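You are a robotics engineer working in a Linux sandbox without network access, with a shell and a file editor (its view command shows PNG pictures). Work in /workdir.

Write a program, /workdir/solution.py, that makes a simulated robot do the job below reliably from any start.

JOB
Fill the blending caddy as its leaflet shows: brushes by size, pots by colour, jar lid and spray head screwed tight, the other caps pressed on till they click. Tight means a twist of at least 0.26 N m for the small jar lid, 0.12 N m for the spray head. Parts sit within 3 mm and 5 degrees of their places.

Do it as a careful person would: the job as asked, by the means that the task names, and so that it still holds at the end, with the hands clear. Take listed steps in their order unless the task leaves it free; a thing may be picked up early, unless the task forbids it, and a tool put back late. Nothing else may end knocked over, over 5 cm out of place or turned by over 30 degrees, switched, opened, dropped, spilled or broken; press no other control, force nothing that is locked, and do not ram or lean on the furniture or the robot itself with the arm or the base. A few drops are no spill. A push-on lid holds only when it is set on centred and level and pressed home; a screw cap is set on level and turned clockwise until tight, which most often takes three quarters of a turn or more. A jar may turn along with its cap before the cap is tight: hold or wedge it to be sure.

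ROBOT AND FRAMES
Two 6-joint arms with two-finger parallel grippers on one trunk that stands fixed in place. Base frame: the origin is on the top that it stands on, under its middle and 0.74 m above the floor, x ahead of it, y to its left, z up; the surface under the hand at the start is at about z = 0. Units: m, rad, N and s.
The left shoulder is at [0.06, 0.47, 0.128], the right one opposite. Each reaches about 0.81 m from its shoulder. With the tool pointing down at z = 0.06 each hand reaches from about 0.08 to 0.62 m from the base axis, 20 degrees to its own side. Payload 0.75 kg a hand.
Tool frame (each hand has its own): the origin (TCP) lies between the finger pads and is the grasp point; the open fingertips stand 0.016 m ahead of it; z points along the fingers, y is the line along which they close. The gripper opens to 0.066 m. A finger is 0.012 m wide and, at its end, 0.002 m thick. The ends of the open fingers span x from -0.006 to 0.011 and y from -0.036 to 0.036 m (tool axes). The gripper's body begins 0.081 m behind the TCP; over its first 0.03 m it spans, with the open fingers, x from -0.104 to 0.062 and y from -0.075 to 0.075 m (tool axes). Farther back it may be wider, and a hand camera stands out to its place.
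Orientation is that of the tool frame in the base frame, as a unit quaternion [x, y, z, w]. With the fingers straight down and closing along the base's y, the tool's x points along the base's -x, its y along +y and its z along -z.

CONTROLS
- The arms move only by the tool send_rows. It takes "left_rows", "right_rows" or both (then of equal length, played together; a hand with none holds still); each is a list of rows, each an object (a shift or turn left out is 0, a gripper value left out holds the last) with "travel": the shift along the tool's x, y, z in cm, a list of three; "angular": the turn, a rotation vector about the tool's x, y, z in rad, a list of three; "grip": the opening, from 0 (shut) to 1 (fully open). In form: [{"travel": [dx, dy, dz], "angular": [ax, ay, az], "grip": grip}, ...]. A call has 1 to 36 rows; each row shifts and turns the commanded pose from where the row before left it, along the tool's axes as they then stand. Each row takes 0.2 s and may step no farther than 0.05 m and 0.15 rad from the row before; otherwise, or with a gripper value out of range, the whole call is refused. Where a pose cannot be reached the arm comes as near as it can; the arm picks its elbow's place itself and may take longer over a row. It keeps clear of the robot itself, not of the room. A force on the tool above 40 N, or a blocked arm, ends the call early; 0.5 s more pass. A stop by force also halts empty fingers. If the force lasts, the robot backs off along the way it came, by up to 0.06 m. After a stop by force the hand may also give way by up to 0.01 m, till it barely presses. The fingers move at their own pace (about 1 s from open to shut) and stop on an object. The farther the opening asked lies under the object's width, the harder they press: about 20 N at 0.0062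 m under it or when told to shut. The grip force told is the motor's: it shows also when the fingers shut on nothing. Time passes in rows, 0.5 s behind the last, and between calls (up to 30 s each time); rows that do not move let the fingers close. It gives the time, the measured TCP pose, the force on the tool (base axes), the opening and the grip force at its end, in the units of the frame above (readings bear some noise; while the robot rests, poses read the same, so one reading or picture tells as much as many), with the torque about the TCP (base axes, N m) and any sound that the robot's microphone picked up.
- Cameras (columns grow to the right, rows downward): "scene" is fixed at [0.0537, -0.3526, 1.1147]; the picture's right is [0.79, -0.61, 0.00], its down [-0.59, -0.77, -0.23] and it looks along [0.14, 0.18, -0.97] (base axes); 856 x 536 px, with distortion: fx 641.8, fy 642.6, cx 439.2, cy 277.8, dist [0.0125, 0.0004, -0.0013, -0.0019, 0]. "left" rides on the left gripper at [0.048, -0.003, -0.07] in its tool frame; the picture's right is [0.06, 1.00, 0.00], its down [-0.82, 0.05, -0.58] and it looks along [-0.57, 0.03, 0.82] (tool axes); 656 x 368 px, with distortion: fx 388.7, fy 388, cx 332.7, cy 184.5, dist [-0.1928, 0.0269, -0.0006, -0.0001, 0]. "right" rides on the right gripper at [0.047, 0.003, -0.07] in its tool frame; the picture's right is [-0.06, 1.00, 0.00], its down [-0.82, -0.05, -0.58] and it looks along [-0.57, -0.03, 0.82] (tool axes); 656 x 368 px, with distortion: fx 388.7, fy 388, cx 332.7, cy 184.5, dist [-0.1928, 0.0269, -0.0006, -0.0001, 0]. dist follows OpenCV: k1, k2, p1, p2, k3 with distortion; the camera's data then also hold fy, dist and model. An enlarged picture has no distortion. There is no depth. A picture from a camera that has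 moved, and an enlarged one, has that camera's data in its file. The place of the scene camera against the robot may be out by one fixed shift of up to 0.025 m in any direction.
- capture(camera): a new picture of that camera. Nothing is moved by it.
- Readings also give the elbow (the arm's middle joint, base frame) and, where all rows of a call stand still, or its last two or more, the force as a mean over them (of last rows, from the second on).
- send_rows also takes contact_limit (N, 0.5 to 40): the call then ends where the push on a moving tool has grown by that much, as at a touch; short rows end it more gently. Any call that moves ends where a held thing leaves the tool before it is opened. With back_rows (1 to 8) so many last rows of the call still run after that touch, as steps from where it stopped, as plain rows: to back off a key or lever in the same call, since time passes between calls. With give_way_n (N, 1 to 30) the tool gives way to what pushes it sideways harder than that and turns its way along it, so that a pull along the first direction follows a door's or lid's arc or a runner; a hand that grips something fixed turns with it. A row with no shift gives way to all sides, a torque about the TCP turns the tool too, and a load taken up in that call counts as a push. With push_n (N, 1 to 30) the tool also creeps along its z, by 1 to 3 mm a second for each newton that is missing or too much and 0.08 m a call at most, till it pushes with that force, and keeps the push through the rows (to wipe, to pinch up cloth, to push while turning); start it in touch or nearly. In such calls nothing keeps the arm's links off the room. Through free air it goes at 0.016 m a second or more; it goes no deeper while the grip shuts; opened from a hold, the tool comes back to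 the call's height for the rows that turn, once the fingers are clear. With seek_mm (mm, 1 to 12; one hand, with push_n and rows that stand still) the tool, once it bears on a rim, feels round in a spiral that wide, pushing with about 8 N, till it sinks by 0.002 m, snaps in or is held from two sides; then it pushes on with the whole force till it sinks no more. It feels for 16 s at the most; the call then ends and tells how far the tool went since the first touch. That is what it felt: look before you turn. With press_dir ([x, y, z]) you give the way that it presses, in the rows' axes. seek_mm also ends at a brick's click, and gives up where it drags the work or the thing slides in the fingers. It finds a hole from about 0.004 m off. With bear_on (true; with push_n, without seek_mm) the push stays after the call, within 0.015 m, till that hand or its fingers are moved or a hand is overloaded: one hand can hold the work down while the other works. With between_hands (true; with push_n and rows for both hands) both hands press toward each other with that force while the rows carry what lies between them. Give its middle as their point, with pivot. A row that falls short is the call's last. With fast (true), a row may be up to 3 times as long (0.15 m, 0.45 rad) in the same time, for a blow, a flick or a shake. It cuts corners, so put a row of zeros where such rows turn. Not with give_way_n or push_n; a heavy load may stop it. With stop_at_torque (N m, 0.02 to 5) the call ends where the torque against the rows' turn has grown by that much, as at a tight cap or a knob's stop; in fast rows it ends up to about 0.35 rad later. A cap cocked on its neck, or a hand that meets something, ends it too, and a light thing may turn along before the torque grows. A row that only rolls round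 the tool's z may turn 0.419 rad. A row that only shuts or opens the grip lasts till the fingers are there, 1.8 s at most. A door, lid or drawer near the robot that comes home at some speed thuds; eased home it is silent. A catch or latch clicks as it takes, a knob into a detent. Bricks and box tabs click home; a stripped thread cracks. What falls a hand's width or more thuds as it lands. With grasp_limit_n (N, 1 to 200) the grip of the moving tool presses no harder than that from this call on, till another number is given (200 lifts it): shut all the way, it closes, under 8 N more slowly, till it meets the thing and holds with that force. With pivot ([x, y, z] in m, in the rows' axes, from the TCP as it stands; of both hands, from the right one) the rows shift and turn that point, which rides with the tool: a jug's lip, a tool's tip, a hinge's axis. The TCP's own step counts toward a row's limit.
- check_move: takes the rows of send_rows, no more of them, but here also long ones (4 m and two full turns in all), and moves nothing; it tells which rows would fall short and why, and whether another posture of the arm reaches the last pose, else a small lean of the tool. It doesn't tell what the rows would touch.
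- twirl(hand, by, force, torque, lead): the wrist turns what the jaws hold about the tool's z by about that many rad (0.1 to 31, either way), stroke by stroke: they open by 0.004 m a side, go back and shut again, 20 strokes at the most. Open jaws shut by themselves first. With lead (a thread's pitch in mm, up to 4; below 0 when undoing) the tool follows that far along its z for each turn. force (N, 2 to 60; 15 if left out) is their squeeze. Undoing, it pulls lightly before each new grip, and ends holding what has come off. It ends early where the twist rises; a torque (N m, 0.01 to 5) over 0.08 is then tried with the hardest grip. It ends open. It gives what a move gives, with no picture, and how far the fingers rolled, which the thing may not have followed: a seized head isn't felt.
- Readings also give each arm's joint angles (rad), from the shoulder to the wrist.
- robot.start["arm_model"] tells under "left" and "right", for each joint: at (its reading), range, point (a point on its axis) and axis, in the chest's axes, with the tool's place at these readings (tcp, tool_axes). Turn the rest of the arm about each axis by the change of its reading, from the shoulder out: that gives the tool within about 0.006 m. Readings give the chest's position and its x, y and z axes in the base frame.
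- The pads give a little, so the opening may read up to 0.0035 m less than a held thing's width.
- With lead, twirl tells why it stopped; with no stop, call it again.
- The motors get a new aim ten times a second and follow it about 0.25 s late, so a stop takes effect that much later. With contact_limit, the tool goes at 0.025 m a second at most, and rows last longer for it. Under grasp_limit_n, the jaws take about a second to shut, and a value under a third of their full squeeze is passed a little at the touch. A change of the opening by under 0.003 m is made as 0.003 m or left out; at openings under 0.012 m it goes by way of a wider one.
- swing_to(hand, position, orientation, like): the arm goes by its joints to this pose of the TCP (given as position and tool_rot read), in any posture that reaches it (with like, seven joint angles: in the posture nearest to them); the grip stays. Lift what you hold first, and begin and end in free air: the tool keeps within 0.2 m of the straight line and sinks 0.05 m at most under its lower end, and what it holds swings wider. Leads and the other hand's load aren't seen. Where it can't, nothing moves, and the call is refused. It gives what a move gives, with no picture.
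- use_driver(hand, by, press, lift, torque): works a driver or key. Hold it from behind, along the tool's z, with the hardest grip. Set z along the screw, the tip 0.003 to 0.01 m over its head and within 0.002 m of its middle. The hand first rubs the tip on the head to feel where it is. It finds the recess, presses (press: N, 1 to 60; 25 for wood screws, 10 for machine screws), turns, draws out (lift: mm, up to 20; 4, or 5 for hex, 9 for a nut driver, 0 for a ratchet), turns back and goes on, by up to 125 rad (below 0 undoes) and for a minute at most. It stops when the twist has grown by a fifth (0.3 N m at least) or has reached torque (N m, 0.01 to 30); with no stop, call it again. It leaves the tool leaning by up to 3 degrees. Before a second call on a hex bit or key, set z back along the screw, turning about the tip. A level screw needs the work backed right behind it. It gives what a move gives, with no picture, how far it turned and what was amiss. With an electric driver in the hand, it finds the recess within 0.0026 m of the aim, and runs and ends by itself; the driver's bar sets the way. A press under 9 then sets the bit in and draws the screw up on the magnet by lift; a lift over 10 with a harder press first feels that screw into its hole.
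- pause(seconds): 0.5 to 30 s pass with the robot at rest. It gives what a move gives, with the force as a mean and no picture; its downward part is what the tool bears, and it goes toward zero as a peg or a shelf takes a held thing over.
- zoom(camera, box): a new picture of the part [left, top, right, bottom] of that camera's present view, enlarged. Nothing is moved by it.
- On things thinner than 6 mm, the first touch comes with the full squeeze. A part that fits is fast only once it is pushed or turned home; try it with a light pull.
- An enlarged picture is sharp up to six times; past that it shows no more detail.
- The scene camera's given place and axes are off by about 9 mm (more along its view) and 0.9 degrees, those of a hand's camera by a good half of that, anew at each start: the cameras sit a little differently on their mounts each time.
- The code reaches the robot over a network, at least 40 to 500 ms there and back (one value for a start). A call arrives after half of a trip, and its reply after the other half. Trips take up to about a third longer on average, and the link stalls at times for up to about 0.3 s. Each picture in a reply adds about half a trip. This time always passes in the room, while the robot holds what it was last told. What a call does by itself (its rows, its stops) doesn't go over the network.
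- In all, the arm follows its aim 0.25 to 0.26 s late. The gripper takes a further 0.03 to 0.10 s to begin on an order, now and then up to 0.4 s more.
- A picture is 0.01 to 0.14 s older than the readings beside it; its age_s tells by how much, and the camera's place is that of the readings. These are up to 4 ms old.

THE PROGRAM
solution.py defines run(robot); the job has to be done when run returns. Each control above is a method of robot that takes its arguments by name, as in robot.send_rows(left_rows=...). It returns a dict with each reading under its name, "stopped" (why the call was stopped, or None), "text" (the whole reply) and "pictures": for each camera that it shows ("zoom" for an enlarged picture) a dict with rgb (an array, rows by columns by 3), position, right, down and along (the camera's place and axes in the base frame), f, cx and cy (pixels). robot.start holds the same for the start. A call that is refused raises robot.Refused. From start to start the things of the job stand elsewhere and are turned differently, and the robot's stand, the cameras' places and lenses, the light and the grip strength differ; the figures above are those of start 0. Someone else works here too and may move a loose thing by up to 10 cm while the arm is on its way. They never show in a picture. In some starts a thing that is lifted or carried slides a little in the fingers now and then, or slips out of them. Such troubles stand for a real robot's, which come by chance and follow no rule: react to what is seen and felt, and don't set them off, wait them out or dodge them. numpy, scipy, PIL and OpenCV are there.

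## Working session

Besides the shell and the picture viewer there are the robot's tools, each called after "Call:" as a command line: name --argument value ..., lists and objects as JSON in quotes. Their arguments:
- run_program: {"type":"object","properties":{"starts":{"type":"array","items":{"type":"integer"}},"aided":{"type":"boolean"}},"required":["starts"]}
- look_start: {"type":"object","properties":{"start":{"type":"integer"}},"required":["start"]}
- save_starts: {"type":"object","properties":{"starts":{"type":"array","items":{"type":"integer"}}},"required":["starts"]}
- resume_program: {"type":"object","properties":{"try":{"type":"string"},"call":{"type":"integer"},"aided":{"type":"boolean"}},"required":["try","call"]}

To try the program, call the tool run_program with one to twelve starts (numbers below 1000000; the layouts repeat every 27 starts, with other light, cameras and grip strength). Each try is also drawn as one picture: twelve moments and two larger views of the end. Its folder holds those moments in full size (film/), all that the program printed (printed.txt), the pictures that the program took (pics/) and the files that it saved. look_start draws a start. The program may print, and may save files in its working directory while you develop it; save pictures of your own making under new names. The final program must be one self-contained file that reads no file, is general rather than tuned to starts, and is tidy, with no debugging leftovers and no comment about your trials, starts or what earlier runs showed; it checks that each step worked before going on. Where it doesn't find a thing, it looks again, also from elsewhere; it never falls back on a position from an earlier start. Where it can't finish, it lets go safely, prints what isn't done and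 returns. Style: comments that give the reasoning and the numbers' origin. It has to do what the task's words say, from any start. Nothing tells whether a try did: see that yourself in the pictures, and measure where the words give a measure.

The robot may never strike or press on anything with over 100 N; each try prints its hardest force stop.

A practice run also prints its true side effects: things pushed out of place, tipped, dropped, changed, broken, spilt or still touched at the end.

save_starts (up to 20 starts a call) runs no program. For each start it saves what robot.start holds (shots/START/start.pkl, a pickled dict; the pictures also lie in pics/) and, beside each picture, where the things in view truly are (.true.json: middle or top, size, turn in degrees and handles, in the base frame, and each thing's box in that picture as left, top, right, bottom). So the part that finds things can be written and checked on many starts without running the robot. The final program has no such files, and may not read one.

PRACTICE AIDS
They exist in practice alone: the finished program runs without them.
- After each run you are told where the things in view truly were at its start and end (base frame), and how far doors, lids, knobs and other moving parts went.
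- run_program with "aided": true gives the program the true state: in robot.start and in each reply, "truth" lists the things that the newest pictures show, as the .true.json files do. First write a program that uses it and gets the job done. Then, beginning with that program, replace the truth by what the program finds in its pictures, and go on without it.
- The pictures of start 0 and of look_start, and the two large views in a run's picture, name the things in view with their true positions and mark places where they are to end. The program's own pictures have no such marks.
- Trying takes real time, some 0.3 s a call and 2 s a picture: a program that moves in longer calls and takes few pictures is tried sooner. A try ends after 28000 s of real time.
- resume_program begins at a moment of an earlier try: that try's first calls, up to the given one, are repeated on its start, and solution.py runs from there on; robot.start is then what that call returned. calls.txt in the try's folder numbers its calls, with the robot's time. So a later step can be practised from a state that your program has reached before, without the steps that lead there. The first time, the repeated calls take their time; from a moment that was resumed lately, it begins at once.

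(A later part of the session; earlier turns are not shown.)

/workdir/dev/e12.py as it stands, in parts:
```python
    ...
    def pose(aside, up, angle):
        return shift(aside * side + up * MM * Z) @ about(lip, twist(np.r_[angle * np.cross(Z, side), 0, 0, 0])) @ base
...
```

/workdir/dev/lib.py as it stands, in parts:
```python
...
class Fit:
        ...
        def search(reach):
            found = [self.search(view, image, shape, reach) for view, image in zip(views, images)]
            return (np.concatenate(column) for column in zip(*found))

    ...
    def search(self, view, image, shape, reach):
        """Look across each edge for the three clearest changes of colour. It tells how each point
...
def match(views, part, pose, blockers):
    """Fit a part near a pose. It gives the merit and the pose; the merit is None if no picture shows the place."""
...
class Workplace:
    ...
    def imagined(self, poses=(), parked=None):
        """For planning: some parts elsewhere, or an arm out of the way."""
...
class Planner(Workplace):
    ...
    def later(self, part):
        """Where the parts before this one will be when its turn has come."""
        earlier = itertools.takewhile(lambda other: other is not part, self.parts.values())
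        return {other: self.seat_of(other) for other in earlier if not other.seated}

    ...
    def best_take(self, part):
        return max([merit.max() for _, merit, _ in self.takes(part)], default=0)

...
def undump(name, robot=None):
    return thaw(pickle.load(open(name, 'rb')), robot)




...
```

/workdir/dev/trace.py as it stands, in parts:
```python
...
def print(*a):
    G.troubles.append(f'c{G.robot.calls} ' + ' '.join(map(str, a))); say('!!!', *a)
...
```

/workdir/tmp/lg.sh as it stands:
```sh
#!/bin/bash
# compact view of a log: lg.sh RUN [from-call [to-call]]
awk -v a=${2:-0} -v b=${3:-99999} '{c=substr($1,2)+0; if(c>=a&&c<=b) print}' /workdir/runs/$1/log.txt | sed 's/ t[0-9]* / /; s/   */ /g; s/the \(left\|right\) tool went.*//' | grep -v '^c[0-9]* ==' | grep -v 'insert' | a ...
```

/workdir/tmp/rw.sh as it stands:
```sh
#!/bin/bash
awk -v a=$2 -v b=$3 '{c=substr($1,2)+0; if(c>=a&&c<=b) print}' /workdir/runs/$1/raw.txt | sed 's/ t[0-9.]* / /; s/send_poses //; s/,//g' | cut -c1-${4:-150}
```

```bash
cd /workdir && cat src/65_relief.py; sed -n '/^class Fit/,$p' src/30_view.py
```

```text
class Relief:
    """What some pictures agree on, level by level over a piece of the table.

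    Redrawn on the level that it lies on, an edge falls at the same place in all pictures, and on
    any other level it is smeared out. So a shape is where its edges meet edges on their own levels.
    """

    STEP, LEVEL, MARGIN = 2.5 * MM, 6 * MM, 72    # the margin, in cells, holds half the caddy
    DIRECTIONS = 8
    ONE = 4000    # pictures are kept as whole numbers, to save memory

    def __init__(self, views, low, high):
        self.views, self.plan = views, Plan(low, high, self.STEP)
        self.levels, self.sheets = {}, []
        for view in views:
            # Out to 50 degrees from plumb, in cells fine enough for the dip tube.
            reach = 1.2 * view.eye[2]
            fine = Plan(view.eye[:2] - reach, view.eye[:2] + reach, self.STEP / 2)
            image, seen = fine.redraw(view, 0)
            cosine, sine, seen = edge_directions(image, seen, 0.6)
            weight = np.maximum(1 - (length(fine.cells - view.eye[:2]) / reach) ** 2, 0) * 0.3 / view.eye[2]
            sheet = cv2.GaussianBlur((np.dstack([cosine, sine, seen]) * weight[..., None]).astype(np.float32), (0, 0), 1)
            j, i, columns, rows = cv2.boundingRect(np.uint8(sheet[..., 2] > 0))
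            if rows:
                self.sheets.append((view.eye, fine.cells[i, j].copy(), np.int16(sheet[i:i + rows, j:j + columns] * self.ONE)))

    def fused(self, height):
        """The edge directions that the pictures agree on at a height."""
        total = np.zeros(self.plan.shape + (3,), np.float32)
        for eye, low, sheet in self.sheets:
            # From one level to another, a picture only grows or shrinks about the camera's foot.
            scale = eye[2] / (eye[2] - height)
            corner = (eye[:2] + scale * (self.plan.low - eye[:2]) - low) / (self.STEP / 2)
            warp = np.c_[np.eye(2) * scale * 2, corner[::-1]]
            total += cv2.warpAffine(sheet, warp, self.plan.shape[::-1], flags=cv2.INTER_LINEAR | cv2.WARP_INVERSE_MAP)
        return total[..., :2] / (total[..., 2:] + 0.3 * self.ONE)

    def level(self, index):
        """For each direction, how much of an edge runs that way in each cell, in hundredths."""
        if index not in self.levels:
            angles = 2 * np.pi * np.arange(self.DIRECTIONS) / self.DIRECTIONS
            ways = -np.stack([np.cos(angles), np.sin(angles)]).astype(np.float32)
            layers = np.moveaxis(np.int16(np.rint(self.fused(index * self.LEVEL) @ ways * 100)), 2, 0)
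            self.levels[index] = np.pad(layers, [(0, 0), (self.MARGIN,) * 2, (self.MARGIN,) * 2])
        return self.levels[index]

    def votes(self, shape, attitude, window):
        """For each cell of a window (first column and row, and how many), how well the edges of a
        shape match if it is there."""
        edges = shape.edges(spot(inverse(attitude), Z))
        points, along = moved(attitude, edges.points), edges.along @ attitude[:3, :3].T
        level = np.flatnonzero(abs(along[:, 2]) < 0.6)
        level = level[np.linspace(0, len(level) - 1, min(len(level), 70)).astype(int)]
        cells = np.rint(points[level] / [self.STEP, self.STEP, self.LEVEL]).astype(int)
        cells[:, :2] += np.array(window[1::-1]) + self.MARGIN
        ways = np.rint(heading(along[level]) / np.pi * self.DIRECTIONS).astype(int) % self.DIRECTIONS
        total = np.zeros(window[:1:-1], np.int16)
        for (i, j, index), way in zip(cells, ways):
            total += self.level(index)[way, i:i + total.shape[0], j:j + total.shape[1]]
        return total / np.float32(100 * len(level))

    def guesses(self, shape, attitudes, allowed, count):
        """The best matching poses of a shape in the allowed cells, with their votes."""
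        if not allowed.any():
            return []
        j, i, columns, rows = window = cv2.boundingRect(np.uint8(allowed))
        best, which = np.zeros((rows, columns), np.float32), np.zeros((rows, columns), int)
        for index, attitude in enumerate(attitudes):
            votes = self.votes(shape, attitude, window)
            which[votes > best] = index
            best = np.maximum(best, votes)
        best *= allowed[i:i + rows, j:j + columns] & (best == cv2.dilate(best, np.ones((9, 9), np.uint8)))
        return [(best[a, b], shift([*self.plan.cells[i + a, j + b], 0]) @ attitudes[which[a, b]])
                for a, b in zip(*np.unravel_index(np.argsort(-best, None)[:count], best.shape)) if best[a, b] > 0]

    def beside(self, solids, height, margin=3 * MM):
        """The cells that lie outside some solids at a height."""
        cells = np.dstack([self.plan.cells, np.full(self.plan.shape, height)])
        return np.all([solid.distance(cells) > margin for solid in solids], 0)

    def wall(self, beyond):
        """The y of the wall's foot: the clearest long edge beyond some y, or that y if there is none."""
        ahead = self.level(0)[0, self.MARGIN:-self.MARGIN, self.MARGIN:-self.MARGIN].mean(0)
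        ys = self.plan.cells[0, :, 1]
        return ys[np.argmax(ahead * (ys < beyond))] if np.any(ahead[ys < beyond] > 14) else beyond

    def clutter(self, known):
        """Points on the outlines of low things other than the known ones. Stains are shorter than 20 mm."""
        edges = np.max([length(self.fused(index * self.LEVEL)) for index in range(3)], 0) > 0.3
        edges &= self.beside(known, 5 * MM, 12 * MM)
        _, labels, boxes, _ = cv2.connectedComponentsWithStats(np.uint8(edges))
        return self.plan.cells[edges & (boxes[:, 2:4].max(1) * self.STEP > 0.019)[labels]]


def corners_of(shape, pose):
    return moved(pose, np.vstack([solid.corners for solid in shape.bulk]))


def best_views(views, shape, pose, count):
    """The pictures that show the most of a shape, and from nearest."""
    corners = corners_of(shape, pose)
    shown = np.array([np.mean(view.shows(view.pixels(corners)[0])) for view in views])
    worth = shown ** 2 / length(np.array([view.eye for view in views]) - corners.mean(0))
    return [views[index] for index in np.argsort(-worth)[:count] if shown[index] > 0.4]


def resting_freedom(shape, pose):
    """The frame and the spread for fitting a thing that rests on something."""
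    tilt = 0.002 if pose[2, 2] > 0.99 else 0.02
    return shift(spot(pose, (shape.bottom + shape.top) / 2 * Z)), [tilt, tilt, 1.5 * MM / shape.reach, 3 * MM, 3 * MM, 1.2 * MM]


def patch_colours(views, patch, poses, blockers):
    """For each pose, the colours that pictures show on a patch, and how well they show it."""
    points, facing = moved(poses, patch[0]), patch[1] @ np.swapaxes(poses[..., :3, :3], -1, -2)
    colours, shown = [], []
    for view in views:
        pixels = view.pixels(points)[0]
        colours.append(np.log(sample(view.rgb, pixels) / view.arm.white + 0.03))
        shown.append((view.shows(pixels) & ~hidden(points, view.eye, blockers))
                     * np.clip(np.sum(unit(view.eye - points) * facing, -1) / 0.3 - 0.4, 0, 1))
    return np.concatenate(colours, -2), np.concatenate(shown, -1)


def likeness(views, part, poses, blockers=(), unseen=0.5):
    """From 1 down to 0, how well the colours suit a part at each pose; unseen is what a patch
    counts that no picture shows. Hue varies far less than brightness."""
    total = 1
    for patch, colour in zip(part.shape.patches, part.colours):
        colours, shown = patch_colours(views, patch, poses, blockers)
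        off = colours - colour
        suits = 1 / (1 + (off.mean(-1) / 0.6) ** 2 + (off.std(-1) / (0.06 + 0.25 * colour.std())) ** 2)
        total = total * (np.sum(suits * shown, -1) + 2 * unseen) / (np.sum(shown, -1) + 2)
    return total


def merit_of(fit, views, part, unseen=0.5):
    """The share of a part's edges that are there, times the likeness of its colours. It is 0.3 to
    0.9 for the part itself, and as a rule under 0.25 for anything but another of the parts."""
    return fit.share * likeness(views, part, fit.pose, fit.blockers, unseen) ** (1 / len(part.colours))


def match(views, part, pose, blockers):
    """Fit a part near a pose. It gives the merit and the pose; the merit is None if no picture shows the place."""
    near = best_views(views, part.shape, pose, 12)
    if not near:
        return None, pose
    frame, spread = resting_freedom(part.shape, pose)
    fit = Fit(near[:4], part.shape, pose, spread, (7, 4, 3, 2), blockers, frame)
    return merit_of(fit, near, part), fit.pose


def likeliest(views, part, guesses):
    """The three poses for a part that votes and colours speak most for."""
    shape, ranked = part.shape, []
    for votes, pose in guesses:
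        near = best_views(views, shape, pose, 12)
        if near:
            suits = likeness(near, part, pose @ shape.doubles)
            ranked.append((votes * suits.max(), pose @ shape.doubles[suits.argmax()]))
    return [pose for _, pose in sorted(ranked, key=lambda one: -one[0])[:3]]


def overlap(solids, others):
    """Whether the middle of one of some solids lies in one of the others, or the other way round."""
    return any(a.distance(b.pose[:3, 3]) < 0 or b.distance(a.pose[:3, 3]) < 0 for a in solids for b in others)


def find_leaflet(views, low, high):
    """The pose of a leaflet that faces the robot, with its middle between two y. None if not seen."""
    foot = grid([0.53], np.linspace(low - 0.2, high + 0.2, 15), [0])
    views = sorted(views, key=lambda view: -view.shows(view.pixels(foot)[0]).sum())[:8]
    poses = shift(grid(np.arange(0.44, 0.6, 4 * MM), np.arange(low, high, 4 * MM), [4 * MM])) @ turn(1, LEAFLET.LEAN)
    pose = poses[sum(score_poses(view, LEAFLET.outline, poses, 3) for view in views).argmax()]
    fit = Fit(views, LEAFLET, pose, [0.004, 0.01, 0.01, 4 * MM, 4 * MM, 2 * MM], (7, 4, 3, 2))
    return fit.pose if fit.share > 0.45 and fit.count > 25 else None


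class Fit:
    """The pose of a shape that puts its edges on those of some pictures.

    spread says how far the pose may be from the one given: turns about and shifts along the
    axes of a frame, the shape's own if none is given. reaches (pixels) go from coarse to fine.
    A round part may look thicker or thinner than it is by its slack, as the light falls. That
    growth is fitted too, or it would be taken for a shift along the line of sight.
    """

    def __init__(self, views, shape, pose, spread, reaches, blockers=(), frame=None):
        self.pose, self.growth, self.blockers = pose, 0, blockers
        carry = np.eye(4) if frame is None else inverse(pose) @ frame
        ways = untwist(carry @ twist(np.diag(spread) * 1e-3) @ inverse(carry)) * 1e3
        prior = np.linalg.inv(block_diag(ways.T @ ways, shape.slack ** 2) + 1e-12 * np.eye(7))
        images = [view.smooth(0.7) for view in views]

        def search(reach):
            found = [self.search(view, image, shape, reach) for view, image in zip(views, images)]
            return (np.concatenate(column) for column in zip(*found))

        for reach in reaches:
            slope, offsets, strengths = search(reach)
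            drift = np.r_[untwist(inverse(pose) @ self.pose), self.growth]
            step = np.zeros(7)
            for width in np.geomspace(reach, max(reach / 4, 0.5), 6):
                misses = offsets - (slope @ step)[:, None]
                merit = np.tanh(strengths / 0.08) / (1 + (misses / width) ** 2) ** 2
                pick = np.arange(len(merit)), merit.argmax(1)
                # Edges are found to about half a pixel. Their errors are much alike along an edge,
                # so that any number of points counts for no more than 20 a picture.
                weights = merit[pick] / 0.5 ** 2 / (1 + merit[pick].sum() / (20 * len(views)))
                information = slope.T @ (slope * weights[:, None]) + prior
                step = np.linalg.solve(information, slope.T @ (weights * offsets[pick]) - prior @ drift)
            self.pose, self.growth = self.pose @ twist(step[:6]), self.growth + step[6]
        # A point counts as a hit as far as it lies on a clear edge with no much clearer one beside it.
        _, offsets, strengths = search(5)
        here = np.max(strengths * np.clip(2 - abs(offsets) / 0.8, 0, 1), 1, initial=0)
        self.hits = np.tanh(here / 0.04) * np.minimum(here / (0.6 * strengths[:, 0] + 1e-9), 1)
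        self.count = self.hits.sum()
        self.share = self.count / max(len(self.hits), 1)
        self.covariance = np.linalg.inv(information)[:6, :6]

    def search(self, view, image, shape, reach):
        """Look across each edge for the three clearest changes of colour. It tells how each point
        moves across its edge with the pose, and how far off and how clear the changes are."""
        edges = open_edges(view, shape, self.pose, self.blockers)
        outward = unit(edges.points * [1, 1, 0])
        edges.points = edges.points + self.growth * outward
        pixels, across, visible = edges.seen_from(view, self.pose)
        points, pixels, across = edges.points[visible], pixels[visible], across[visible]
        if not len(points):
            return np.zeros((0, 7)), np.zeros((0, 3)), np.zeros((0, 3))
        gradient = np.stack([np.sum((view.pixels(moved(self.pose, points + 1e-5 * axis))[0] - pixels) * across, 1)
                             for axis in np.eye(3)], 1) / 1e-5
        steps = np.arange(-reach - 1.5, reach + 1.6, 0.5)
        line = pixels[:, None] + steps[:, None] * across[:, None]
        aside = across[:, None, ::-1] * [1, -1]
        colours = sum(sample(image, line + side * aside) for side in (-1.2, 0, 1.2)) / 3
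        strength = contrast(colours[:, :-2], colours[:, 2:], edges.sense[visible, None])
        before, peak, after = strength[:, :-2], strength[:, 1:-1], strength[:, 2:]
        offsets = steps[2:-2] + 0.25 * (after - before) / np.maximum(2 * peak - before - after, 1e-6)
        floor = np.maximum(0.018, 0.2 * strength.max(1, keepdims=True))
        peak = np.where((peak >= before) & (peak > after) & (peak > floor), peak, 0)
        best = np.argsort(-peak, 1)[:, :3]
        strengths = np.take_along_axis(peak, best, 1)
        slope = np.c_[np.cross(points, gradient), gradient, np.sum(gradient * outward[visible], 1)]
        return slope, np.take_along_axis(offsets, best, 1) * (strengths > 0), strengths


def fit_around(views, shape, pose, frame, offsets, spread, blockers=()):
    """Fit a shape that may be further off than Fit can see: try it at many offsets (turns and shifts
    in a frame) and refine the likeliest. Another pose has to match clearly better than the given one."""
    poses = frame @ twist(offsets) @ inverse(frame) @ pose
    ends = moved(poses, np.array([shape.bottom * Z, shape.top * Z, 0.02 * X]))
    scores = sum(score_poses(view, open_edges(view, shape, pose, blockers), poses, 3) for view in views)
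    scores *= 1 - 0.1 * length(offsets / (abs(offsets).max(0) + 1e-9))
    best = Fit(views, shape, pose, spread, (10, 6, 4, 3, 2), blockers=blockers, frame=frame)
    least, bar = best.count + 2, best.share + 0.15
    for _ in range(3):
        index = scores.argmax()
        scores[length(ends - ends[index]).max(1) < 4 * MM] = -np.inf
        fit = Fit(views, shape, poses[index], 2 * np.array(spread), (6, 4, 3, 2), blockers=blockers, frame=frame)
        if fit.count > least and fit.share > bar:
            best, bar = fit, fit.share
    return best


class Plan:
    """A level piece of the world, to redraw pictures on as if seen from straight above."""

    def __init__(self, low, high, step):
        self.low, self.step = np.array(low, float), step
        xs, ys = (np.arange(a, b, step) for a, b in zip(low, high))
        self.shape = len(xs), len(ys)
        self.cells = grid(xs, ys).reshape(self.shape + (2,))

    def redraw(self, view, height):
        """The picture on the plane at this height, and where it shows that plane."""
        pixels, depth = view.pixels(np.dstack([self.cells, np.full(self.shape, height)]))
        image = cv2.remap(view.smooth(0.5), pixels.astype(np.float32), None, cv2.INTER_LINEAR)
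        return image, view.shows(pixels) & (depth > 0.02)
```

```bash
cd /workdir && grep -h "left the tool" runs/*/log.txt | cut -c1-200; grep -l "left the tool" runs/*/log.txt; echo; bash tmp/rw.sh 052_start14 1247 1253 220; echo; bash tmp/rw.sh 052_start22 290 295 220; echo; bash tmp/rw.sh 052_start21 545 550 220
```

```text
c1251 t2065 !!! Trouble: the right arm was stopped: stopped in row 7 (right hand): the held thing left the tool; the commanded pose is now the measured one.
c549 t927 !!! Trouble: the right arm was stopped: stopped in row 4 (right hand): the held thing left the tool; the commanded pose is now the measured one.
c294 t551 !!! Trouble: the right arm was stopped: stopped in row 5 (right hand): the held thing left the tool; the commanded pose is now the measured one.
runs/052_start14/log.txt
runs/052_start21/log.txt
runs/052_start22/log.txt

c1247 r at (284.2 23.9 41.1) miss (-0.2 0.2 -1.4) F [3.9 10.0 -2.7] M [-0.09 0.06 0.05] w 52.4 0.0 
c1248 r at (284.6 23.9 41.4) miss (0.1 0.2 -1.1) F [3.4 7.3 -3.2] M [0.0 0.06 -0.08] w 52.4 0.1 
c1249 r grip at (285.0 23.9 42.0) miss (0.5 0.2 -0.5) F [5.5 11.4 -0.3] M [-0.03 0.07 0.02] w 36.7 33.3 
c1250 r at (284.9 23.4 73.7) miss (-0.1 -0.5 -3.3) F [0.8 0.5 -5.1] M [0.06 -0.07 -0.07] w 36.8 16.7 
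c1251 r at (264.4 -25.7 86.5) miss (18.0 41.5 -16.5) F [1.0 1.7 -0.1] M [-0.03 0.02 -0.01] w 0.0 24.5 stopped in row 7 (right hand): the held thing left the tool; the commanded pose is now the measured one
c1252 r take_hold at (264.3 -26.0 86.5) miss (17.9 41.2 -16.5) F [-1.9 -3.4 -1.3] M [0.11 0.04 -0.02] w 0.0 24.8 
c1253 r grip at (264.4 -26.6 86.6) miss (18.0 40.6 -16.4) F [-2.8 -3.9 -2.8] M [0.09 0.01 -0.04] w 51.5 0.0 

c290 r at (321.8 -464.4 34.3) miss (0.4 0.8 0.3) F [0.9 1.4 3.5] M [0.0 0.13 -0.13] w 30.0 0.1 
c291 r at (320.8 -465.5 31.9) miss (0.2 0.7 0.6) F [1.8 1.6 3.4] M [0.02 0.13 -0.13] w 30.0 0.1 
c292 r grip at (320.3 -466.1 31.0) miss (-0.3 0.1 -0.4) F [0.7 1.3 4.3] M [0.0 -0.08 -0.09] w 15.1 33.0 
c293 r at (319.3 -465.9 65.9) miss (-1.0 0.2 -0.1) F [-1.4 0.6 -5.6] M [-0.06 -0.14 -0.02] w 15.1 33.7 
c294 r at (364.3 -479.1 113.2) miss (11.8 -278.7 -117.9) F [-2.0 -0.4 0.4] M [-0.01 -0.01 0.01] w 0.0 25.9 heard: thud | stopped in row 5 (right hand): the held thing left the tool; the commanded pose is now the measured
c295 r take_hold at (364.3 -479.1 113.2) miss (11.8 -278.7 -117.9) F [-3.1 -0.1 -1.0] M [0.0 -0.05 0.04] w 0.0 25.9 

c545 r at (341.1 -354.4 26.4) miss (0.1 0.5 0.3) F [0.1 1.5 2.9] M [-0.09 0.07 -0.08] w 47.9 0.1 stops so far: 1 the hardest at 42 N
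c546 r at (341.9 -354.9 22.9) miss (0.1 -0.0 -0.3) F [0.9 -0.1 3.3] M [-0.08 0.09 0.04] w 47.9 0.1 stops so far: 1 the hardest at 42 N
c547 r at (343.1 -353.8 20.3) miss (0.4 1.0 -0.1) F [0.6 1.1 3.2] M [-0.12 0.05 0.1] w 47.9 0.1 stops so far: 1 the hardest at 42 N
c548 r grip at (343.4 -354.8 20.1) miss (0.8 0.1 -0.2) F [1.7 0.6 6.4] M [0.07 0.23 0.13] w 33.0 25.3 stops so far: 1 the hardest at 42 N
c549 r at (345.2 -353.7 55.9) miss (1.8 1.1 0.7) F [2.8 2.2 0.6] M [-0.08 0.09 -0.03] w 0.0 19.0 stops so far: 1 the hardest at 42 N | stopped in row 4 (right hand): the held thing left the tool; the commanded pose is no
c550 r take_hold at (345.2 -353.4 55.9) miss (1.8 1.4 0.8) F [0.8 1.0 -0.7] M [-0.07 0.04 -0.1] w 0.0 19.0 stops so far: 1 the hardest at 42 N
```

```bash
cd /workdir && bash tmp/lg.sh 052_start21 0 560 | cut -c1-420; bash tmp/rw.sh 052_start21 116 124 200
```

```text
c62 !!! A picture is left out: the right arm cannot reach there. |prepared [] -0.6725000000000028
c90 take overcap right lean -80 head -90 w 21.5 gap 7.0 at (491.0 -171.6 10.3) |sight 90/107 m0.65 moved (0.1 0.1 1.7) |held w 19.0 off (0.8 -0.0 -0.3) ease 0.6 |ih 66/69 slip (-0.0 -0.7 -0.2) (-0.5 0.2 -0.2) w 19.0 |d 4 -> 0.6 
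c113 take bridge right lean -15 head -90 w 34.0 gap 7.0 at (349.1 -348.6 0.1) |sight 146/168 m0.59 moved (-0.1 0.0 0.1) 
c121 !!! Trouble: the right arm was stopped: stopped in row 1 (right hand): the force on the tool passed its limit at 42 N (the readings are from after the stop); the commanded pose is now the measured one. |fit caddy 1962/2112 (-0.0 -0.0 -0.0) (-0.0)
c134 take bridge right lean -15 head -90 w 34.0 gap 7.0 at (349.0 -348.6 0.1) |sight 102/167 m0.45 moved (3.8 -8.6 1.3) |held w 33.0 off (-0.6 -0.0 0.0) ease 1.0 |ih 50/95 slip (0.0 0.3 -0.1) (0.4 0.3 0.9) w 33.0 |caddy 55/57 (-0.1 0.0 0.2) |d 16 -> -9.0 AIR |ih 38/93 slip (0.1 -0.6 -0.1) (0.8 -0.2 -2.6) w 33.0 |caddy 56/58 (0.2 0.1 0.0) |d 16 -> -9.0 AIR |ih 37/93 slip (0.1 -0.0 -0.2) (-0.1 0.0 -0.1) w 33.0 |caddy 5
c208 !!! Trouble: the bridge does not go in. |ih 29/93 slip (0.0 0.1 0.0) (0.4 0.0 -0.1) w 33.0 |d 4 -> 2.0 |fit caddy 1983/2136 (-0.1 -0.1 -0.3) (-0.2)
c234 take bridge right lean -15 head -90 w 34.0 gap 7.0 at (352.8 -357.2 1.4) |sight 105/169 m0.42 moved (-1.4 0.8 -0.3) |held w 33.0 off (-0.4 -0.0 -0.1) ease 1.0 |ih 47/96 slip (-0.0 0.2 0.0) (-0.7 0.3 0.3) w 33.0 |caddy 56/58 (0.1 -0.0 0.3) |d 16 -> -9.0 AIR |ih 40/89 slip (0.1 -0.5 -0.1) (3.0 -0.2 -1.4) w 33.0 |caddy 55/57 (-0.1 0.1 0.1) |d 16 -> -9.0 AIR |ih 28/89 slip (-0.1 0.0 0.2) (-0.4 -0.2 -0.2) w 33.0 |cad
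c308 !!! Trouble: the bridge does not go in. |ih 33/89 slip (0.2 -0.1 -0.4) (0.5 0.1 -0.5) w 33.0 |d 4 -> 2.2 |fit caddy 1841/2002 (-0.0 -0.2 -0.3) (-0.2)
c333 take bridge right lean -15 head -90 w 34.0 gap 7.0 at (351.4 -356.4 1.0) |sight 102/169 m0.42 moved (-1.2 0.2 -0.1) |held w 33.0 off (0.6 -0.0 -0.1) ease 1.0 |ih 53/92 slip (-0.0 0.1 0.0) (0.3 0.3 0.3) w 33.0 |caddy 55/57 (-0.1 -0.1 0.2) |d 16 -> -9.0 AIR |ih 42/89 slip (0.1 -0.4 -0.2) (1.2 -0.2 -1.7) w 33.0 |caddy 55/57 (0.2 0.3 0.2) |d 16 -> -9.0 AIR |ih 38/89 slip (-0.4 -0.4 1.6) (-0.4 0.4 0.3) w 33.0 |caddy 
c409 !!! Trouble: the bridge does not go in. |ih 33/88 slip (0.0 -0.1 -0.0) (0.2 0.1 -0.6) w 33.0 |d 4 -> 1.9 
c426 !!! A picture is left out: the left arm fell short by 0.015 m. |fit caddy 1484/1614 (0.1 -0.1 -0.2) (-0.2)
c436 take bridge right lean -15 head -90 w 34.0 gap 7.0 at (350.2 -356.2 0.9) |sight 100/170 m0.41 moved (-0.8 0.9 0.0) |held w 33.0 off (-1.1 -0.0 -0.7) ease 1.0 |ih 51/96 slip (-0.0 0.2 -0.0) (0.3 0.3 0.5) w 33.0 |caddy 55/57 (-0.0 0.1 0.2) |d 16 -> -9.0 AIR |ih 37/92 slip (0.1 -0.5 -0.2) (1.1 -0.2 -2.1) w 33.0 |caddy 56/58 (-0.1 0.5 0.0) |d 16 -> -9.0 AIR |ih 39/92 slip (-0.4 -0.5 1.6) (-0.1 0.6 0.1) w 33.0 |caddy
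c512 !!! Trouble: the bridge does not go in. |ih 37/92 slip (0.0 0.1 -0.2) (0.2 -0.1 1.0) w 33.0 |d 4 -> 1.3 |fit caddy 1960/2126 (0.1 -0.0 -0.3) (-0.2)
c541 take bridge right lean -15 head -90 w 34.0 gap 7.0 at (349.4 -355.3 1.0) |sight 102/170 m0.43 moved (-1.4 0.7 0.4) |held w 33.0 off (-0.7 -0.0 -0.4) ease 1.0
c549 !!! Trouble: the right arm was stopped: stopped in row 4 (right hand): the held thing left the tool; the commanded pose is now the measured one.
c116 r at (339.8 -346.5 27.0) miss (-1.7 2.2 -0.8) F [-1.1 1.5 7.7] M [-0.18 0.11 0.0] w 47.9 0.6 
c117 r at (340.8 -346.4 26.4) miss (-1.4 2.3 1.5) F [-7.7 1.2 14.1] M [-0.4 0.14 -0.22] w 47.9 0.2 
c118 r at (343.9 -346.6 26.5) miss (0.9 2.1 4.5) F [-10.1 1.8 20.3] M [-0.52 0.16 -0.3] w 47.9 0.0 
c119 r at (345.7 -346.7 26.5) miss (1.9 2.0 7.4) F [-12.2 -1.2 29.8] M [-0.74 0.2 -0.26] w 47.9 0.9 
c120 r at (345.8 -346.8 26.4) miss (2.0 1.9 7.3) F [-15.2 -1.1 35.5] M [-0.86 0.25 -0.29] w 47.9 0.0 
c121 r at (346.2 -346.7 26.7) miss (2.4 1.9 7.6) F [-1.0 -0.5 4.8] M [-0.21 0.15 -0.08] w 47.9 0.0 stops so far: 1 the hardest at 42 N | stopped in row 1 (right hand): the force on the tool passed its
c122 r take_hold at (346.6 -346.4 26.9) miss (2.9 2.2 7.8) F [-11.2 -1.4 19.2] M [-0.44 0.0 -0.23] w 47.9 0.1 stops so far: 1 the hardest at 42 N
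c123 r grip at (346.7 -346.4 26.9) miss (2.9 2.2 7.8) F [-13.0 -1.1 17.8] M [-0.34 -0.11 -0.27] w 47.9 0.6 stops so far: 1 the hardest at 42 N
c124 r at (331.5 -348.3 76.6) miss (0.1 -1.0 -3.2) F [-0.3 -0.5 -4.2] M [0.01 -0.09 -0.06] w 47.9 0.0 stops so far: 1 the hardest at 42 N
```

```bash
cd /workdir/tmp && cat > tk.py <<'EOF'
import re, glob, sys, numpy as np
rows=[]
for d in sorted(glob.glob('/workdir/runs/05[2-9]_*'))+sorted(glob.glob('/workdir/runs/047_*')):
    try: log=open(d+'/log.txt').read().split('\n'); raw={int(l.split()[0][1:]):l for l in open(d+'/raw.txt')}
    except Exception: continue
    s=None
    for l in log:
        m=re.match(r'c(\d+) \S+\s+(\w+)',l)
        if not m: continue
        if m[2]=='take': name=l.split('take ')[1][:22]
        if m[2]=='sight': s=int(m[1])
        if m[2]=='held' and s:
            ms=[np.linalg.norm(np.array(re.search(r'miss \((.*?)\)',raw[c])[1].split(),float)) for c in range(s+1,int(m[1])) if c in raw]
            rows.append((max(ms[1:]),d[-11:],s,name,np.round(ms,1))); s=None
rows.sort(key=lambda r:-r[0]); print(len(rows), np.percentile([r[0] for r in rows],[50,90,99]))
for r in rows[:14]: print(*r[1:])
print(np.percentile([r[4][0] for r in rows],[50,90,99,100]), np.percentile([r[4][-1] for r in rows],[50,90,99,100]))
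EOF
python3 tk.py; cd ..; grep -h "Trouble\|Giving" runs/052*/log.txt | sed 's/^c[0-9]* t[0-9]* //; s/[0-9.]\+/N/g' | cut -c1-110 | sort | uniq -c | sort -rn
```

```text
567 [1.56843871 2.68806641 4.21276178]
052_start15 761 jar lid right lean 30  [4.7 5.4 0.6 1.7 1.7 0.9]
052_start20 652 cup right lean -40 hea [1.7 1.7 1.5 4.7 1.6 1.7]
047_start11 1464 teal lid right lean -3 [1.4 1.6 4.6 1.3 1.1]
052_start16 1353 blue pot right lean 10 [3.4 4.3 3.9 0.8]
052_start19 1257 teal pot right lean 0  [6.  4.2 2.2 1.7 0.7]
052_start24 1161 purple pot right lean  [6.1 4.2 2.8 1.9 1.3]
052_start15 1220 purple lid right lean  [4.3 4.2 1.1 1.7 1. ]
052_start21 1848 purple lid right lean  [1.8 4.1 1.9 1.3 2.8 1.5]
052_start19 1287 white pot right lean 0 [6.1 4.1 2.1 1.6 1.9 1.9]
052_start16 151 overcap right lean -70 [1.7 1.5 1.2 4.  1.5 1.1]
052_start19 1198 purple pot right lean  [5.5 4.  2.  1.9 1.7 1.4]
052_start19 1161 overcap right lean -60 [5.4 4.  1.3 0.8]
052_start18 610 jar right lean -40 hea [2.7 3.  0.9 3.9 1.4 3.8]
052_start20 501 green brush right lean [3.5 3.9 0.9 0.5]
[1.8   3.44  6.034 7.2  ] [0.8   1.3   2.034 3.8  ]
     11 !!! Trouble: the left arm cannot go straight thereN
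      9 !!! Trouble: no free way for the right armN
      8 !!! Trouble: the red brush cannot be put down as it is heldN
      8 !!! Trouble: the green brush cannot be put down as it is heldN
      8 !!! Trouble: the blue brush cannot be put down as it is heldN
      8 !!! Trouble: neither hand can get at the jar lidN
      6 !!! Trouble: there is no way to bring the red brush within reachN
      6 !!! Trouble: the right arm fell short by N mN
      5 !!! Trouble: the blue brush is nowhere to be seenN
      5 !!! Trouble: neither hand can get at the green brushN
      4 !!! Trouble: the bridge does not go inN
      3 !!! Trouble: the right arm was stopped: stopped in row N (right hand): the held thing left the tool; the comma
      3 !!! Trouble: the green brush is not where it wasN
      3 !!! Giving up: the hands cannot be freedN
      2 !!! Trouble: the right arm was stopped: stopped in row N (right hand): the force on the tool passed its limit 
      2 !!! Trouble: the overcap is not where it wasN
      1 !!! Trouble: the left arm fell short by N mN
      1 !!! Trouble: the fingers closed to N mm on the teal lidN
      1 !!! Trouble: the caddy is not where it wasN
      1 !!! Trouble: the blue brush is not seen in its seatN
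      1 !!! Giving up: the cup is nowhere to be seenN
      1 !!! Giving up: N attempts with the white brush have failedN
      1 !!! Giving up: N attempts with the red brush have failedN
      1 !!! Giving up: N attempts with the jar lid have failedN
      1 !!! Giving up: N attempts with the green brush have failedN
      1 !!! Giving up: N attempts with the blue brush have failedN
```

```bash
cd /workdir && bash tmp/lg.sh 052_start20 | cut -c1-330 | tail -22; bash tmp/lg.sh 052_start23 | cut -c1-300; ls runs/052_start20 runs/052_start23 | head -60
```

```text
c241 take black brush right lean -55 head 50 w 17.4 gap 7.0 at (369.3 -309.2 11.2) |sight 41/65 m0.33 moved (-0.5 -0.3 -0.4) |held w 17.0 off (0.7 -0.0 -1.0) ease 1.0 |stand up |d 2 -> -0.7 |fit caddy 466/535 (-0.2 0.2 0.4) (-0.1) |seated black brush 294/540 m0.26 off (0.2 0.6 -0.6) (-0.7 0.3 -0.2) mid (0.9 1.9) true (0.9 2.1) t
c266 take red brush right lean -75 head 160 w 15.6 gap 7.0 at (190.9 -504.8 25.4) |sight 98/110 m0.72 moved (-1.8 -0.6 -0.3) |held w 15.2 off (0.9 0.0 -0.8) ease 0.9 |ih 92/100 slip (0.0 0.1 0.2) (-0.2 0.1 -0.4) w 15.2 |caddy 0/0 (0.0 0.0 0.0) |d 77 -> -1.7 |fit caddy 490/547 (-0.0 0.3 0.1) (0.0) |seated red brush 280/468 m0.34 
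c336 take blue brush right lean 65 head -30 w 13.6 gap 7.0 at (191.3 -661.9 23.9) |sight 96/123 m0.56 moved (-1.6 0.5 -1.6) |held w 12.9 off (-1.0 -0.0 -0.8) ease 1.0 |ih 46/61 slip (0.0 0.3 -0.1) (0.7 0.1 0.9) w 12.9 |caddy 0/0 (-0.0 0.0 0.0) |d 77 -> -2.6 |fit caddy 409/433 (-0.0 -0.2 0.2) (-0.0) |seated blue brush 256/364 m0.
c405 take green brush right lean -65 head -160 w 11.8 gap 7.0 at (189.6 -451.9 22.5) |sight 99/109 m0.70 moved (-0.6 -0.4 -1.1) |held w 10.7 off (-0.2 0.0 -0.7) ease 0.9 |ih 74/95 slip (0.2 -0.3 0.4) (-1.9 -0.0 -0.7) w 10.7 |caddy 0/0 (0.0 0.0 0.0) |d 77 -> -1.0 |fit caddy 413/431 (0.3 0.2 -0.2) (0.1) |seated green brush 278/401
c472 take green brush right lean -55 head -10 w 11.8 gap 7.0 at (364.6 -160.3 10.0) |sight 52/56 m0.62 moved (0.3 -0.1 0.1) |held w 10.7 off (0.1 0.0 0.4) ease 1.0 |stand up |d 2 -> -2.1 |fit caddy 486/515 (-0.0 -0.3 0.0) (-0.1) |seated green brush 240/377 m0.41 off (-0.2 3.4 -1.3) (0.7 -1.0 3.4) mid (-2.1 2.0) ASKEW true (-2.1 
c498 take green brush right lean -55 head -20 w 11.8 gap 7.0 at (371.1 -161.3 10.7) |sight 42/51 m0.57 moved (0.2 -0.1 -0.2) |held w 10.7 off (0.4 -0.0 -0.7) ease 1.0 |stand up |d 2 -> -1.7 |fit caddy 439/475 (-0.2 0.1 0.2) (0.0) |seated green brush 246/358 m0.40 off (0.8 -1.7 -1.5) (-1.8 -0.3 -1.1) mid (0.3 1.7) true (-0.1 0.9)
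c525 take white brush right lean -55 head 140 w 10.2 gap 7.0 at (189.9 -554.9 21.3) |sight 85/107 m0.70 moved (0.3 -0.8 -0.5) |held w 8.9 off (-0.9 -0.0 0.3) ease 1.0 |ih 62/88 slip (0.1 -0.5 0.1) (-0.3 0.2 -0.3) w 8.9 |caddy 45/48 (-0.3 0.2 0.1) |d 77 -> -1.6 |fit caddy 369/418 (0.3 0.1 -0.1) (-0.0) |seated white brush 225/342 
c597 take white brush right lean -55 head -40 w 10.2 gap 7.0 at (367.6 -123.3 10.6) |sight 39/56 m0.60 moved (-0.9 0.4 0.0) |held w 8.9 off (-0.7 -0.0 0.2) ease 1.0 |stand up |d 2 -> -1.8 |fit caddy 530/589 (-0.0 0.2 -0.3) (-0.0) |seated white brush 255/349 m0.54 off (1.1 -1.2 -1.9) (-1.0 -1.6 9.3) mid (-1.8 0.3) ASKEW true (-2.
c623 take white brush right lean -55 head -30 w 10.2 gap 7.0 at (366.6 -124.5 9.9) |sight 45/53 m0.70 moved (-0.2 0.1 -0.0) |held w 8.9 off (0.5 0.0 -0.1) ease 1.0 |stand up |d 2 -> -2.2 |fit caddy 452/482 (-0.1 0.0 0.4) (0.1) |seated white brush 261/369 m0.57 off (-0.1 0.8 -1.9) (-0.1 0.1 -3.5) mid (0.1 1.0) true (-0.0 1.0) til
c650 take cup right lean -40 head -45 w 54.5 gap 7.0 at (477.5 114.6 -0.8) |sight 200/252 m0.59 moved (-1.0 0.6 -0.2) |held w 52.5 off (-4.0 0.0 2.9) ease 0.2 |ih 184/197 slip (-0.2 0.3 -0.1) (2.6 0.2 -1.5) w 52.5 |caddy 78/80 (-0.1 -0.0 0.1) |d 15 -> -1.4 |seated cup 174/189 m0.83 off (0.4 1.2 -0.1) (0.2 -0.3 0.0) mid (0.2 1.0)
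c681 take jar right lean 40 head 150 w 48.0 gap 7.0 at (354.1 154.0 -1.4) |sight 110/227 m0.39 moved (-0.4 1.8 1.5) |held w 44.8 off (-1.5 0.0 -1.0) ease 0.8 |ih 119/221 slip (-0.2 3.2 0.1) (-0.4 0.2 0.2) w 44.8 |caddy 67/70 (-0.2 -0.6 -0.1) |d 15 -> -0.3 |seated jar 157/238 m0.48 off (-0.3 -0.6 0.2) (-0.3 -0.1 -0.0) mid (-0.4 -
c712 take bottle left lean 30 head 105 w 36.0 gap 7.0 at (575.4 200.3 0.1) |sight 107/156 m0.66 moved (0.8 0.3 -1.2) |held w 34.8 off (-0.1 0.0 -0.4) ease 1.0 |ih 93/129 slip (-0.0 0.2 0.0) (-0.1 -0.0 0.1) w 34.8 |caddy 72/75 (0.1 0.2 0.0) |d 15 -> 0.1 |seated bottle 105/151 m0.65 off (0.7 -0.2 0.0) (0.0 -0.8 -0.0) mid (0.2 -0.2
c743 !!! Trouble: neither hand can get at the jar lid. |fit caddy 921/1088 (-0.3 -0.0 -0.7) (-0.0)
c755 !!! Trouble: neither hand can get at the jar lid. |fit caddy 882/1007 (0.1 0.1 -0.0) (-0.0)
c765 !!! Trouble: neither hand can get at the jar lid. |fit caddy 967/1089 (0.1 -0.1 -0.2) (-0.0)
c776 !!! Trouble: neither hand can get at the jar lid. |fit caddy 913/1032 (-0.1 -0.1 0.0) (0.0)
c789 !!! Trouble: neither hand can get at the jar lid. |fit caddy 964/1118 (0.0 0.2 0.1) (-0.0)
c799 !!! Trouble: neither hand can get at the jar lid. |fit caddy 968/1114 (0.0 0.0 0.3) (0.0)
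c809 !!! Trouble: neither hand can get at the jar lid. |fit caddy 919/1108 (-0.0 -0.2 -0.7) (0.0)
c820 !!! Trouble: neither hand can get at the jar lid.
c820 !!! Giving up: 8 attempts with the jar lid have failed.
c821 !!! Not done: jar lid, spray head, overcap, purple pot, blue pot, teal pot, white pot, purple lid, blue lid, teal lid, white lid.
 |search cup |found {}
c143 !!! Giving up: the cup is nowhere to be seen.
c144 !!! Not done: bridge, black brush, red brush, blue brush, green brush, white brush, cup, jar, bottle, jar lid, spray head, overcap, purple pot, blue pot, teal pot, white pot, purple lid, blue lid, teal lid, white lid.
runs/052_start20:
c0099_part.jpg
c0108_held.jpg
c0125_part.jpg
c0133_held.jpg
c0145_part.jpg
c0153_held.jpg
c0172_seated.jpg
c0175_part.jpg
c0185_held.jpg
c0237_seated.jpg
c0239_seated.jpg
c0241_seated.jpg
c0243_part.jpg
c0262_seated.jpg
c0264_seated.jpg
c0266_seated.jpg
c0269_part.jpg
c0278_held.jpg
c0330_seated.jpg
c0333_seated.jpg
c0336_seated.jpg
c0339_part.jpg
c0347_held.jpg
c0400_seated.jpg
c0403_seated.jpg
c0405_seated.jpg
c0408_part.jpg
c0417_held.jpg
c0468_seated.jpg
c0470_seated.jpg
c0472_seated.jpg
c0474_part.jpg
c0493_seated.jpg
c0496_seated.jpg
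c0498_seated.jpg
c0501_part.jpg
c0520_seated.jpg
c0523_seated.jpg
c0525_seated.jpg
c0528_part.jpg
c0538_held.jpg
c0591_seated.jpg
c0594_seated.jpg
c0597_seated.jpg
c0599_part.jpg
c0618_seated.jpg
c0620_seated.jpg
c0623_seated.jpg
c0625_part.jpg
c0645_seated.jpg
c0648_seated.jpg
c0650_seated.jpg
c0652_part.jpg
c0662_held.jpg
c0681_seated.jpg
c0683_part.jpg
c0693_held.jpg
c0712_seated.jpg
c0715_part.jpg
```

```bash
cd /workdir && ls runs/052_start20/*.pkl runs/052_start20/*.png runs/052_start23/*.* | tr '\n' ' '; bash tmp/lg.sh 052_start20 0 170 | cut -c1-250; cat tmp/dry.py; cat tmp/evfit.py | head -40
```

```text
runs/052_start20/end.pkl runs/052_start20/film.png runs/052_start20/kept.pkl runs/052_start20/w143.pkl runs/052_start20/w172.pkl runs/052_start20/w266.pkl runs/052_start20/w336.pkl runs/052_start20/w405.pkl runs/052_start20/w525.pkl runs/052_start20/w650.pkl runs/052_start20/w681.pkl runs/052_start20/w712.pkl runs/052_start20/w743.pkl runs/052_start20/w755.pkl runs/052_start20/w765.pkl runs/052_start20/w776.pkl runs/052_start20/w789.pkl runs/052_start20/w799.pkl runs/052_start20/w809.pkl runs/052_start20/w820.pkl runs/052_start20/w96.pkl runs/052_start23/calls.txt runs/052_start23/end.pkl runs/052_start23/film.png runs/052_start23/kept.pkl runs/052_start23/log.txt runs/052_start23/printed.txt runs/052_start23/raw.txt runs/052_start23/solution.py  |prepared [] -0.7275000000000016
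c96 take spray head right lean 110 head 90 w 3.7 gap 7.0 at (415.5 -129.0 17.7) |sight 148/190 m0.59 moved (-0.1 -0.5 -1.0) |held w 3.0 off (1.1 0.0 -0.3) ease 1.0 |ih 18/28 slip (0.1 0.4 0.2) (-0.9 -0.2 -0.3) w 3.0 |d 4 -> -9.0 AIR
c123 take overcap right lean -90 head -75 w 21.5 gap 4.0 at (533.7 -120.7 9.7) |sight 104/107 m0.66 moved (-0.1 -0.5 1.5) |held w 18.9 off (-1.4 0.0 0.6) ease 0.9 |ih 70/79 slip (-0.0 -3.9 0.4) (-0.4 -0.1 -1.5) w 18.9 |d 4 -> 2.5 
c143 take bridge right lean -15 head -90 w 34.0 gap 7.0 at (342.5 -403.2 -0.9) |sight 156/179 m0.61 moved (-0.1 -0.1 0.6) |held w 32.9 off (0.0 -0.0 -0.7) ease 0.8 |ih 101/106 slip (-0.0 -0.2 -0.1) (0.1 -0.1 -0.1) w 32.9 |caddy 104/108 (-0.0 -0.1 0.2
from ortho import *
import lib
class Fake:
    class Refused(Exception): pass
STATE={}
def put(arm,angles):
    r=angles-arm.offsets
    for _ in range(3): r=r+angles-arm.true_angles(r)
    arm.readings=r; arm.goal=angles
def follow(self,*legs,speed=1.,opening=None,load=None,free=True):
    STATE['t']+=.2*sum(len(self.timed(l,speed)) for l in legs)+.7; put(self,legs[-1][-1])
    if opening is not None: self.opening=opening
def guide(self,pose,touching=False,load=None):
    a=self.angles_for(pose)
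    if np.isnan(a).any(): raise Trouble('end of reach')
    put(self,a); return 0
def grip(self,o): self.opening=o if o else self.hold.width-.001
Arm.follow,Arm.guide,Arm.grip,Arm.take_hold=follow,guide,grip,lambda s:None
def roll(self,a): self.readings=self.readings+a*np.eye(6)[5]; return 0
Arm.roll=roll
def lean(h): return np.degrees(np.arctan2(-h.pose[2,0],-h.pose[2,2]))
class Dry(Job):
    def picture(self,arm): return None
    def sight_part(self,v,part): return part.pose
    def sight_held(self,arm,v): return 1
    def find_caddy(self): self.jostled=False
    def fit_caddy(self,v,p): return type('F',(),dict(count=0,share=0))
    def sight_caddy(self,arm,v): return self.caddy
    def sight_seated(self,views,part):
        if isinstance(part.shape,Brush) and part.touch_ups in (4,3) and not getattr(part,'k',0)==2 and (not getattr(part,'k',0) or len(views)>3): part.k=getattr(part,'k',0)+1; part.pose=part.pose@turn(2,np.random.rand()*6)@turn(0,.045); part.pose=part.pose@turn(2,-heading((inverse(self.seat_of(part))@part.pose)[:3,0]))
    def sight_foot(self,h,v,p): return p
    def search(self,part): part.lost=False
    def descend(self,arm,tool,touch,passed=-np.inf):
        h=max(passed-.001,0); arm.guide(shift(h*Z)@tool); return h
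    def press(self,arm,tool): arm.held.snaps=False
    def twist_tight(self,arm,helper):
        helper.hold=Hold(helper,None,arm.held.shape.foot,FULL_OPENING); self.centre_on_foot(helper,arm.tool@arm.grasp); self.back_off(helper); return 1
    def join_vessel(self,arm):
        cap,vessel=arm.held,self.parts[arm.held.vessel]; lower=shift(-CAPPED[cap.shape].height*Z)
        cap.join(self.parts.pop(vessel.name)); arm.hold,arm.origin=arm.hold.at(inverse(lower)@arm.hold.pose),vessel.pose; arm.first_grasp=arm.grasp=arm.grasp@lower
    def take(self,part,hold):
        arm=super().take(part,hold); r=Space(arm,self.obstacles(arm,part),hold.opening).room(arm.angles,floor=False)
        self.note_=f'{part.name}:{arm.name[0]}{lean(hold):.0f}'+('g' if hold.gap<.005 else '')+(f'w{hold.width*1e3:.0f}' if hold.width!=part.shape.holds[0][1] else '')+(f'({r*1e3:.0f})' if r<.005 else ''); self.flag=r<.005
        return arm
    def release(self,arm,pose):
        part=arm.held; r=Space(arm,self.obstacles(arm,part),arm.hold.opening).room(arm.angles,floor=False); e=arm.ease(arm.angles); seat=self.over_seat(part,pose) and np.cos(heading((inverse(self.seat_of(part))@pose)[:3,0])-part.shape.spins).max()>.99
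        if self.flag or not seat or r<.005 or e<.5 or VERB: OUT.append(self.note_+('' if seat else '>S')+(f'[{r*1e3:.0f}]' if r<.005 else '')+(f'e{e:.1f}' if e<.5 else ''))
        super().release(arm,pose)
VERB='-v' in sys.argv
def state(n):
    w=undump(f'/workdir/data/s{n}.pkl',Fake); w.__class__=Dry; w.robot=Fake; w.jostled=False; Part.bar=.2; Part.touch_ups=4; w.random=np.random.default_rng(1); STATE['t']=0
    return w
if __name__=='__main__':
  for n in map(int,[a for a in sys.argv[1:] if a!='-v']):
    w=state(n); OUT=[]; t=time.time(); lib.print=lambda s:OUT.append('!'+s) if '!'+s not in OUT else None
    try: w.fill()
    except Trouble as e: OUT.append('FAIL')
    except Exception: traceback.print_exc()
    print(n,f'cpu {time.time()-t:.0f} mv {STATE["t"]:.0f}',' '.join(OUT),flush=True)
else: OUT=[]
"""offline: close look + first in-hand fit of each directly installed part, against truth"""
import sys, os, re, glob, json, importlib
sys.path[:0] = ['/workdir/dev', '/workdir/tmp']
L = importlib.import_module(os.environ.get('LIB', 'lib')); globals().update(vars(L)); __name__ = '__main__'
NAMES = {'bridge': 'brush bridge', 'cup': 'rinse cup', 'jar': 'small retarder jar', 'bottle': 'small mist bottle'}
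def tname(n): return NAMES.get(n) or (n.replace('brush', 'blending brush') if 'brush' in n else n.replace(' pot', ' paint pot') if 'pot' in n else n.replace(' lid', ' pot lid'))
def mm(v): return '(' + ' '.join(f'{x * 1e3:5.1f}' for x in np.ravel(v)) + ')'
def cases(run, only=None):
    d = f'/workdir/runs/{run}'; K = pickle.load(open(d + '/kept.pkl', 'rb'))
    pics = sorted([p for p in glob.glob(d + '/pics/*.png') if 'scene' not in p], key=lambda p: int(os.path.basename(p).split('_')[0]))[-len(K):]
    for k, p in zip(K, pics): k['pic'] = p
    log = open(d + '/log.txt').read().split('\n')
    for i, l in enumerate(log):
        m = re.match(r'c(\d+) t\d+ == (.*)', l)
        if not m or (only and not re.search(only, m[2])): continue
        c, name = int(m[1]), m[2]
        seg = list(itertools.takewhile(lambda s: '==' not in s, log[i + 1:]))
        ks = [k for k in K if k['call'] > c][:2]
        s = [re.search(r'sight.*moved \((.*)\) turned \((.*)\)', x) for x in seg]; s = [x for x in s if x]
        if not s or len(ks) < 2 or ks[1]['held'] != name: continue
        w = undump(d + f'/w{c}.pkl'); part = w.parts[name]
        yield w, part, ks, np.array(s[0][1].split(), float) * MM, np.array(s[0][2].split(), float) * DEG, [x for x in seg if 'take' in x][0]
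def view_of(w, k):
    arm = getattr(w, k['arm']); j = json.load(open(k['pic'][:-4] + '.json')); j['rgb'] = cv2.imread(k['pic'])[:, :, ::-1]
    arm.readings, arm.opening = k['readings'], k['opening']; return arm, View(j, arm)
def truth(k, name):
    t = [t for t in k['truth'] if t['name'] == tname(name)]
    return np.array(t[0]['centre']) if t else np.full(3, np.nan)
if __name__ == '__main__' and sys.argv[0].endswith('evfit.py'):
    E = []; CT = {}
    for run in sys.argv[2:]: CT[run] = np.array([t['centre'] for k in pickle.load(open(f'/workdir/runs/{run}/kept.pkl', 'rb')) for t in k['truth'] if t['name'] == 'blending caddy'][0]) * [1, 1, 0]
    for run in sys.argv[2:]:
        for w, part, (k0, k1), mv, tn, take in cases(run, sys.argv[1]):
            mid = (part.shape.top + part.shape.bottom) / 2 * Z
            prior = part.pose; old = shift(mv) @ about(prior[:3, 3], twist(np.r_[tn, 0, 0, 0])) @ prior
            arm, v = view_of(w, k0)
            try: new = w.sight_part(v, part)
            except Trouble: print(run, part.name, 'LOST'); continue
            arm, v1 = view_of(w, k1); arm.held = part; part.pose = None
            width = float(re.search(r' w ([\d.]+)', take)[1]) * MM; arm.hold = Hold(arm, None, width, 0)
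```

```bash
cd /workdir/tmp && cat > d20.py <<'EOF'
import sys; sys.argv=['x']
from dry import *
for f in ('w96','w143','w743'):
    w=undump(f'/workdir/runs/052_start20/{f}.pkl',Fake); w.__class__=Dry; w.robot=Fake; w.random=np.random.default_rng(1)
    p=w.parts['jar lid']
    with w.imagined(w.later(p)): late=w.best_take(p)
    print(f, p.pose[:3,3].round(3), 'now',w.best_take(p),'late',late)
    for q in w.parts.values():
        if q is not p and np.linalg.norm((q.pose-p.pose)[:2,3])<.12: print('   ',q.name,q.pose[:3,3].round(3))
print(w.caddy.round(3), w.leaflets[0].round(3), w.block.pose[:3,3])
EOF
OMP_NUM_THREADS=1 python3 d20.py
```

```text
w96 [ 0.642 -0.094 -0.002] now 0 late 0
    overcap [ 0.534 -0.121  0.01 ]
w143 [ 0.642 -0.094 -0.002] now 0 late 0
w743 [ 0.642 -0.094 -0.002] now 0 late 0
[[ 0.001  1.     0.     0.293]
 [-1.     0.001 -0.    -0.219]
 [-0.    -0.     1.     0.   ]
 [ 0.     0.     0.     1.   ]] [[ 0.864  0.004  0.503  0.53 ]
 [-0.005  1.     0.002 -0.448]
 [-0.503 -0.004  0.864  0.004]
 [ 0.     0.     0.     1.   ]] [ 0.4629 -0.1333  0.0005]
```

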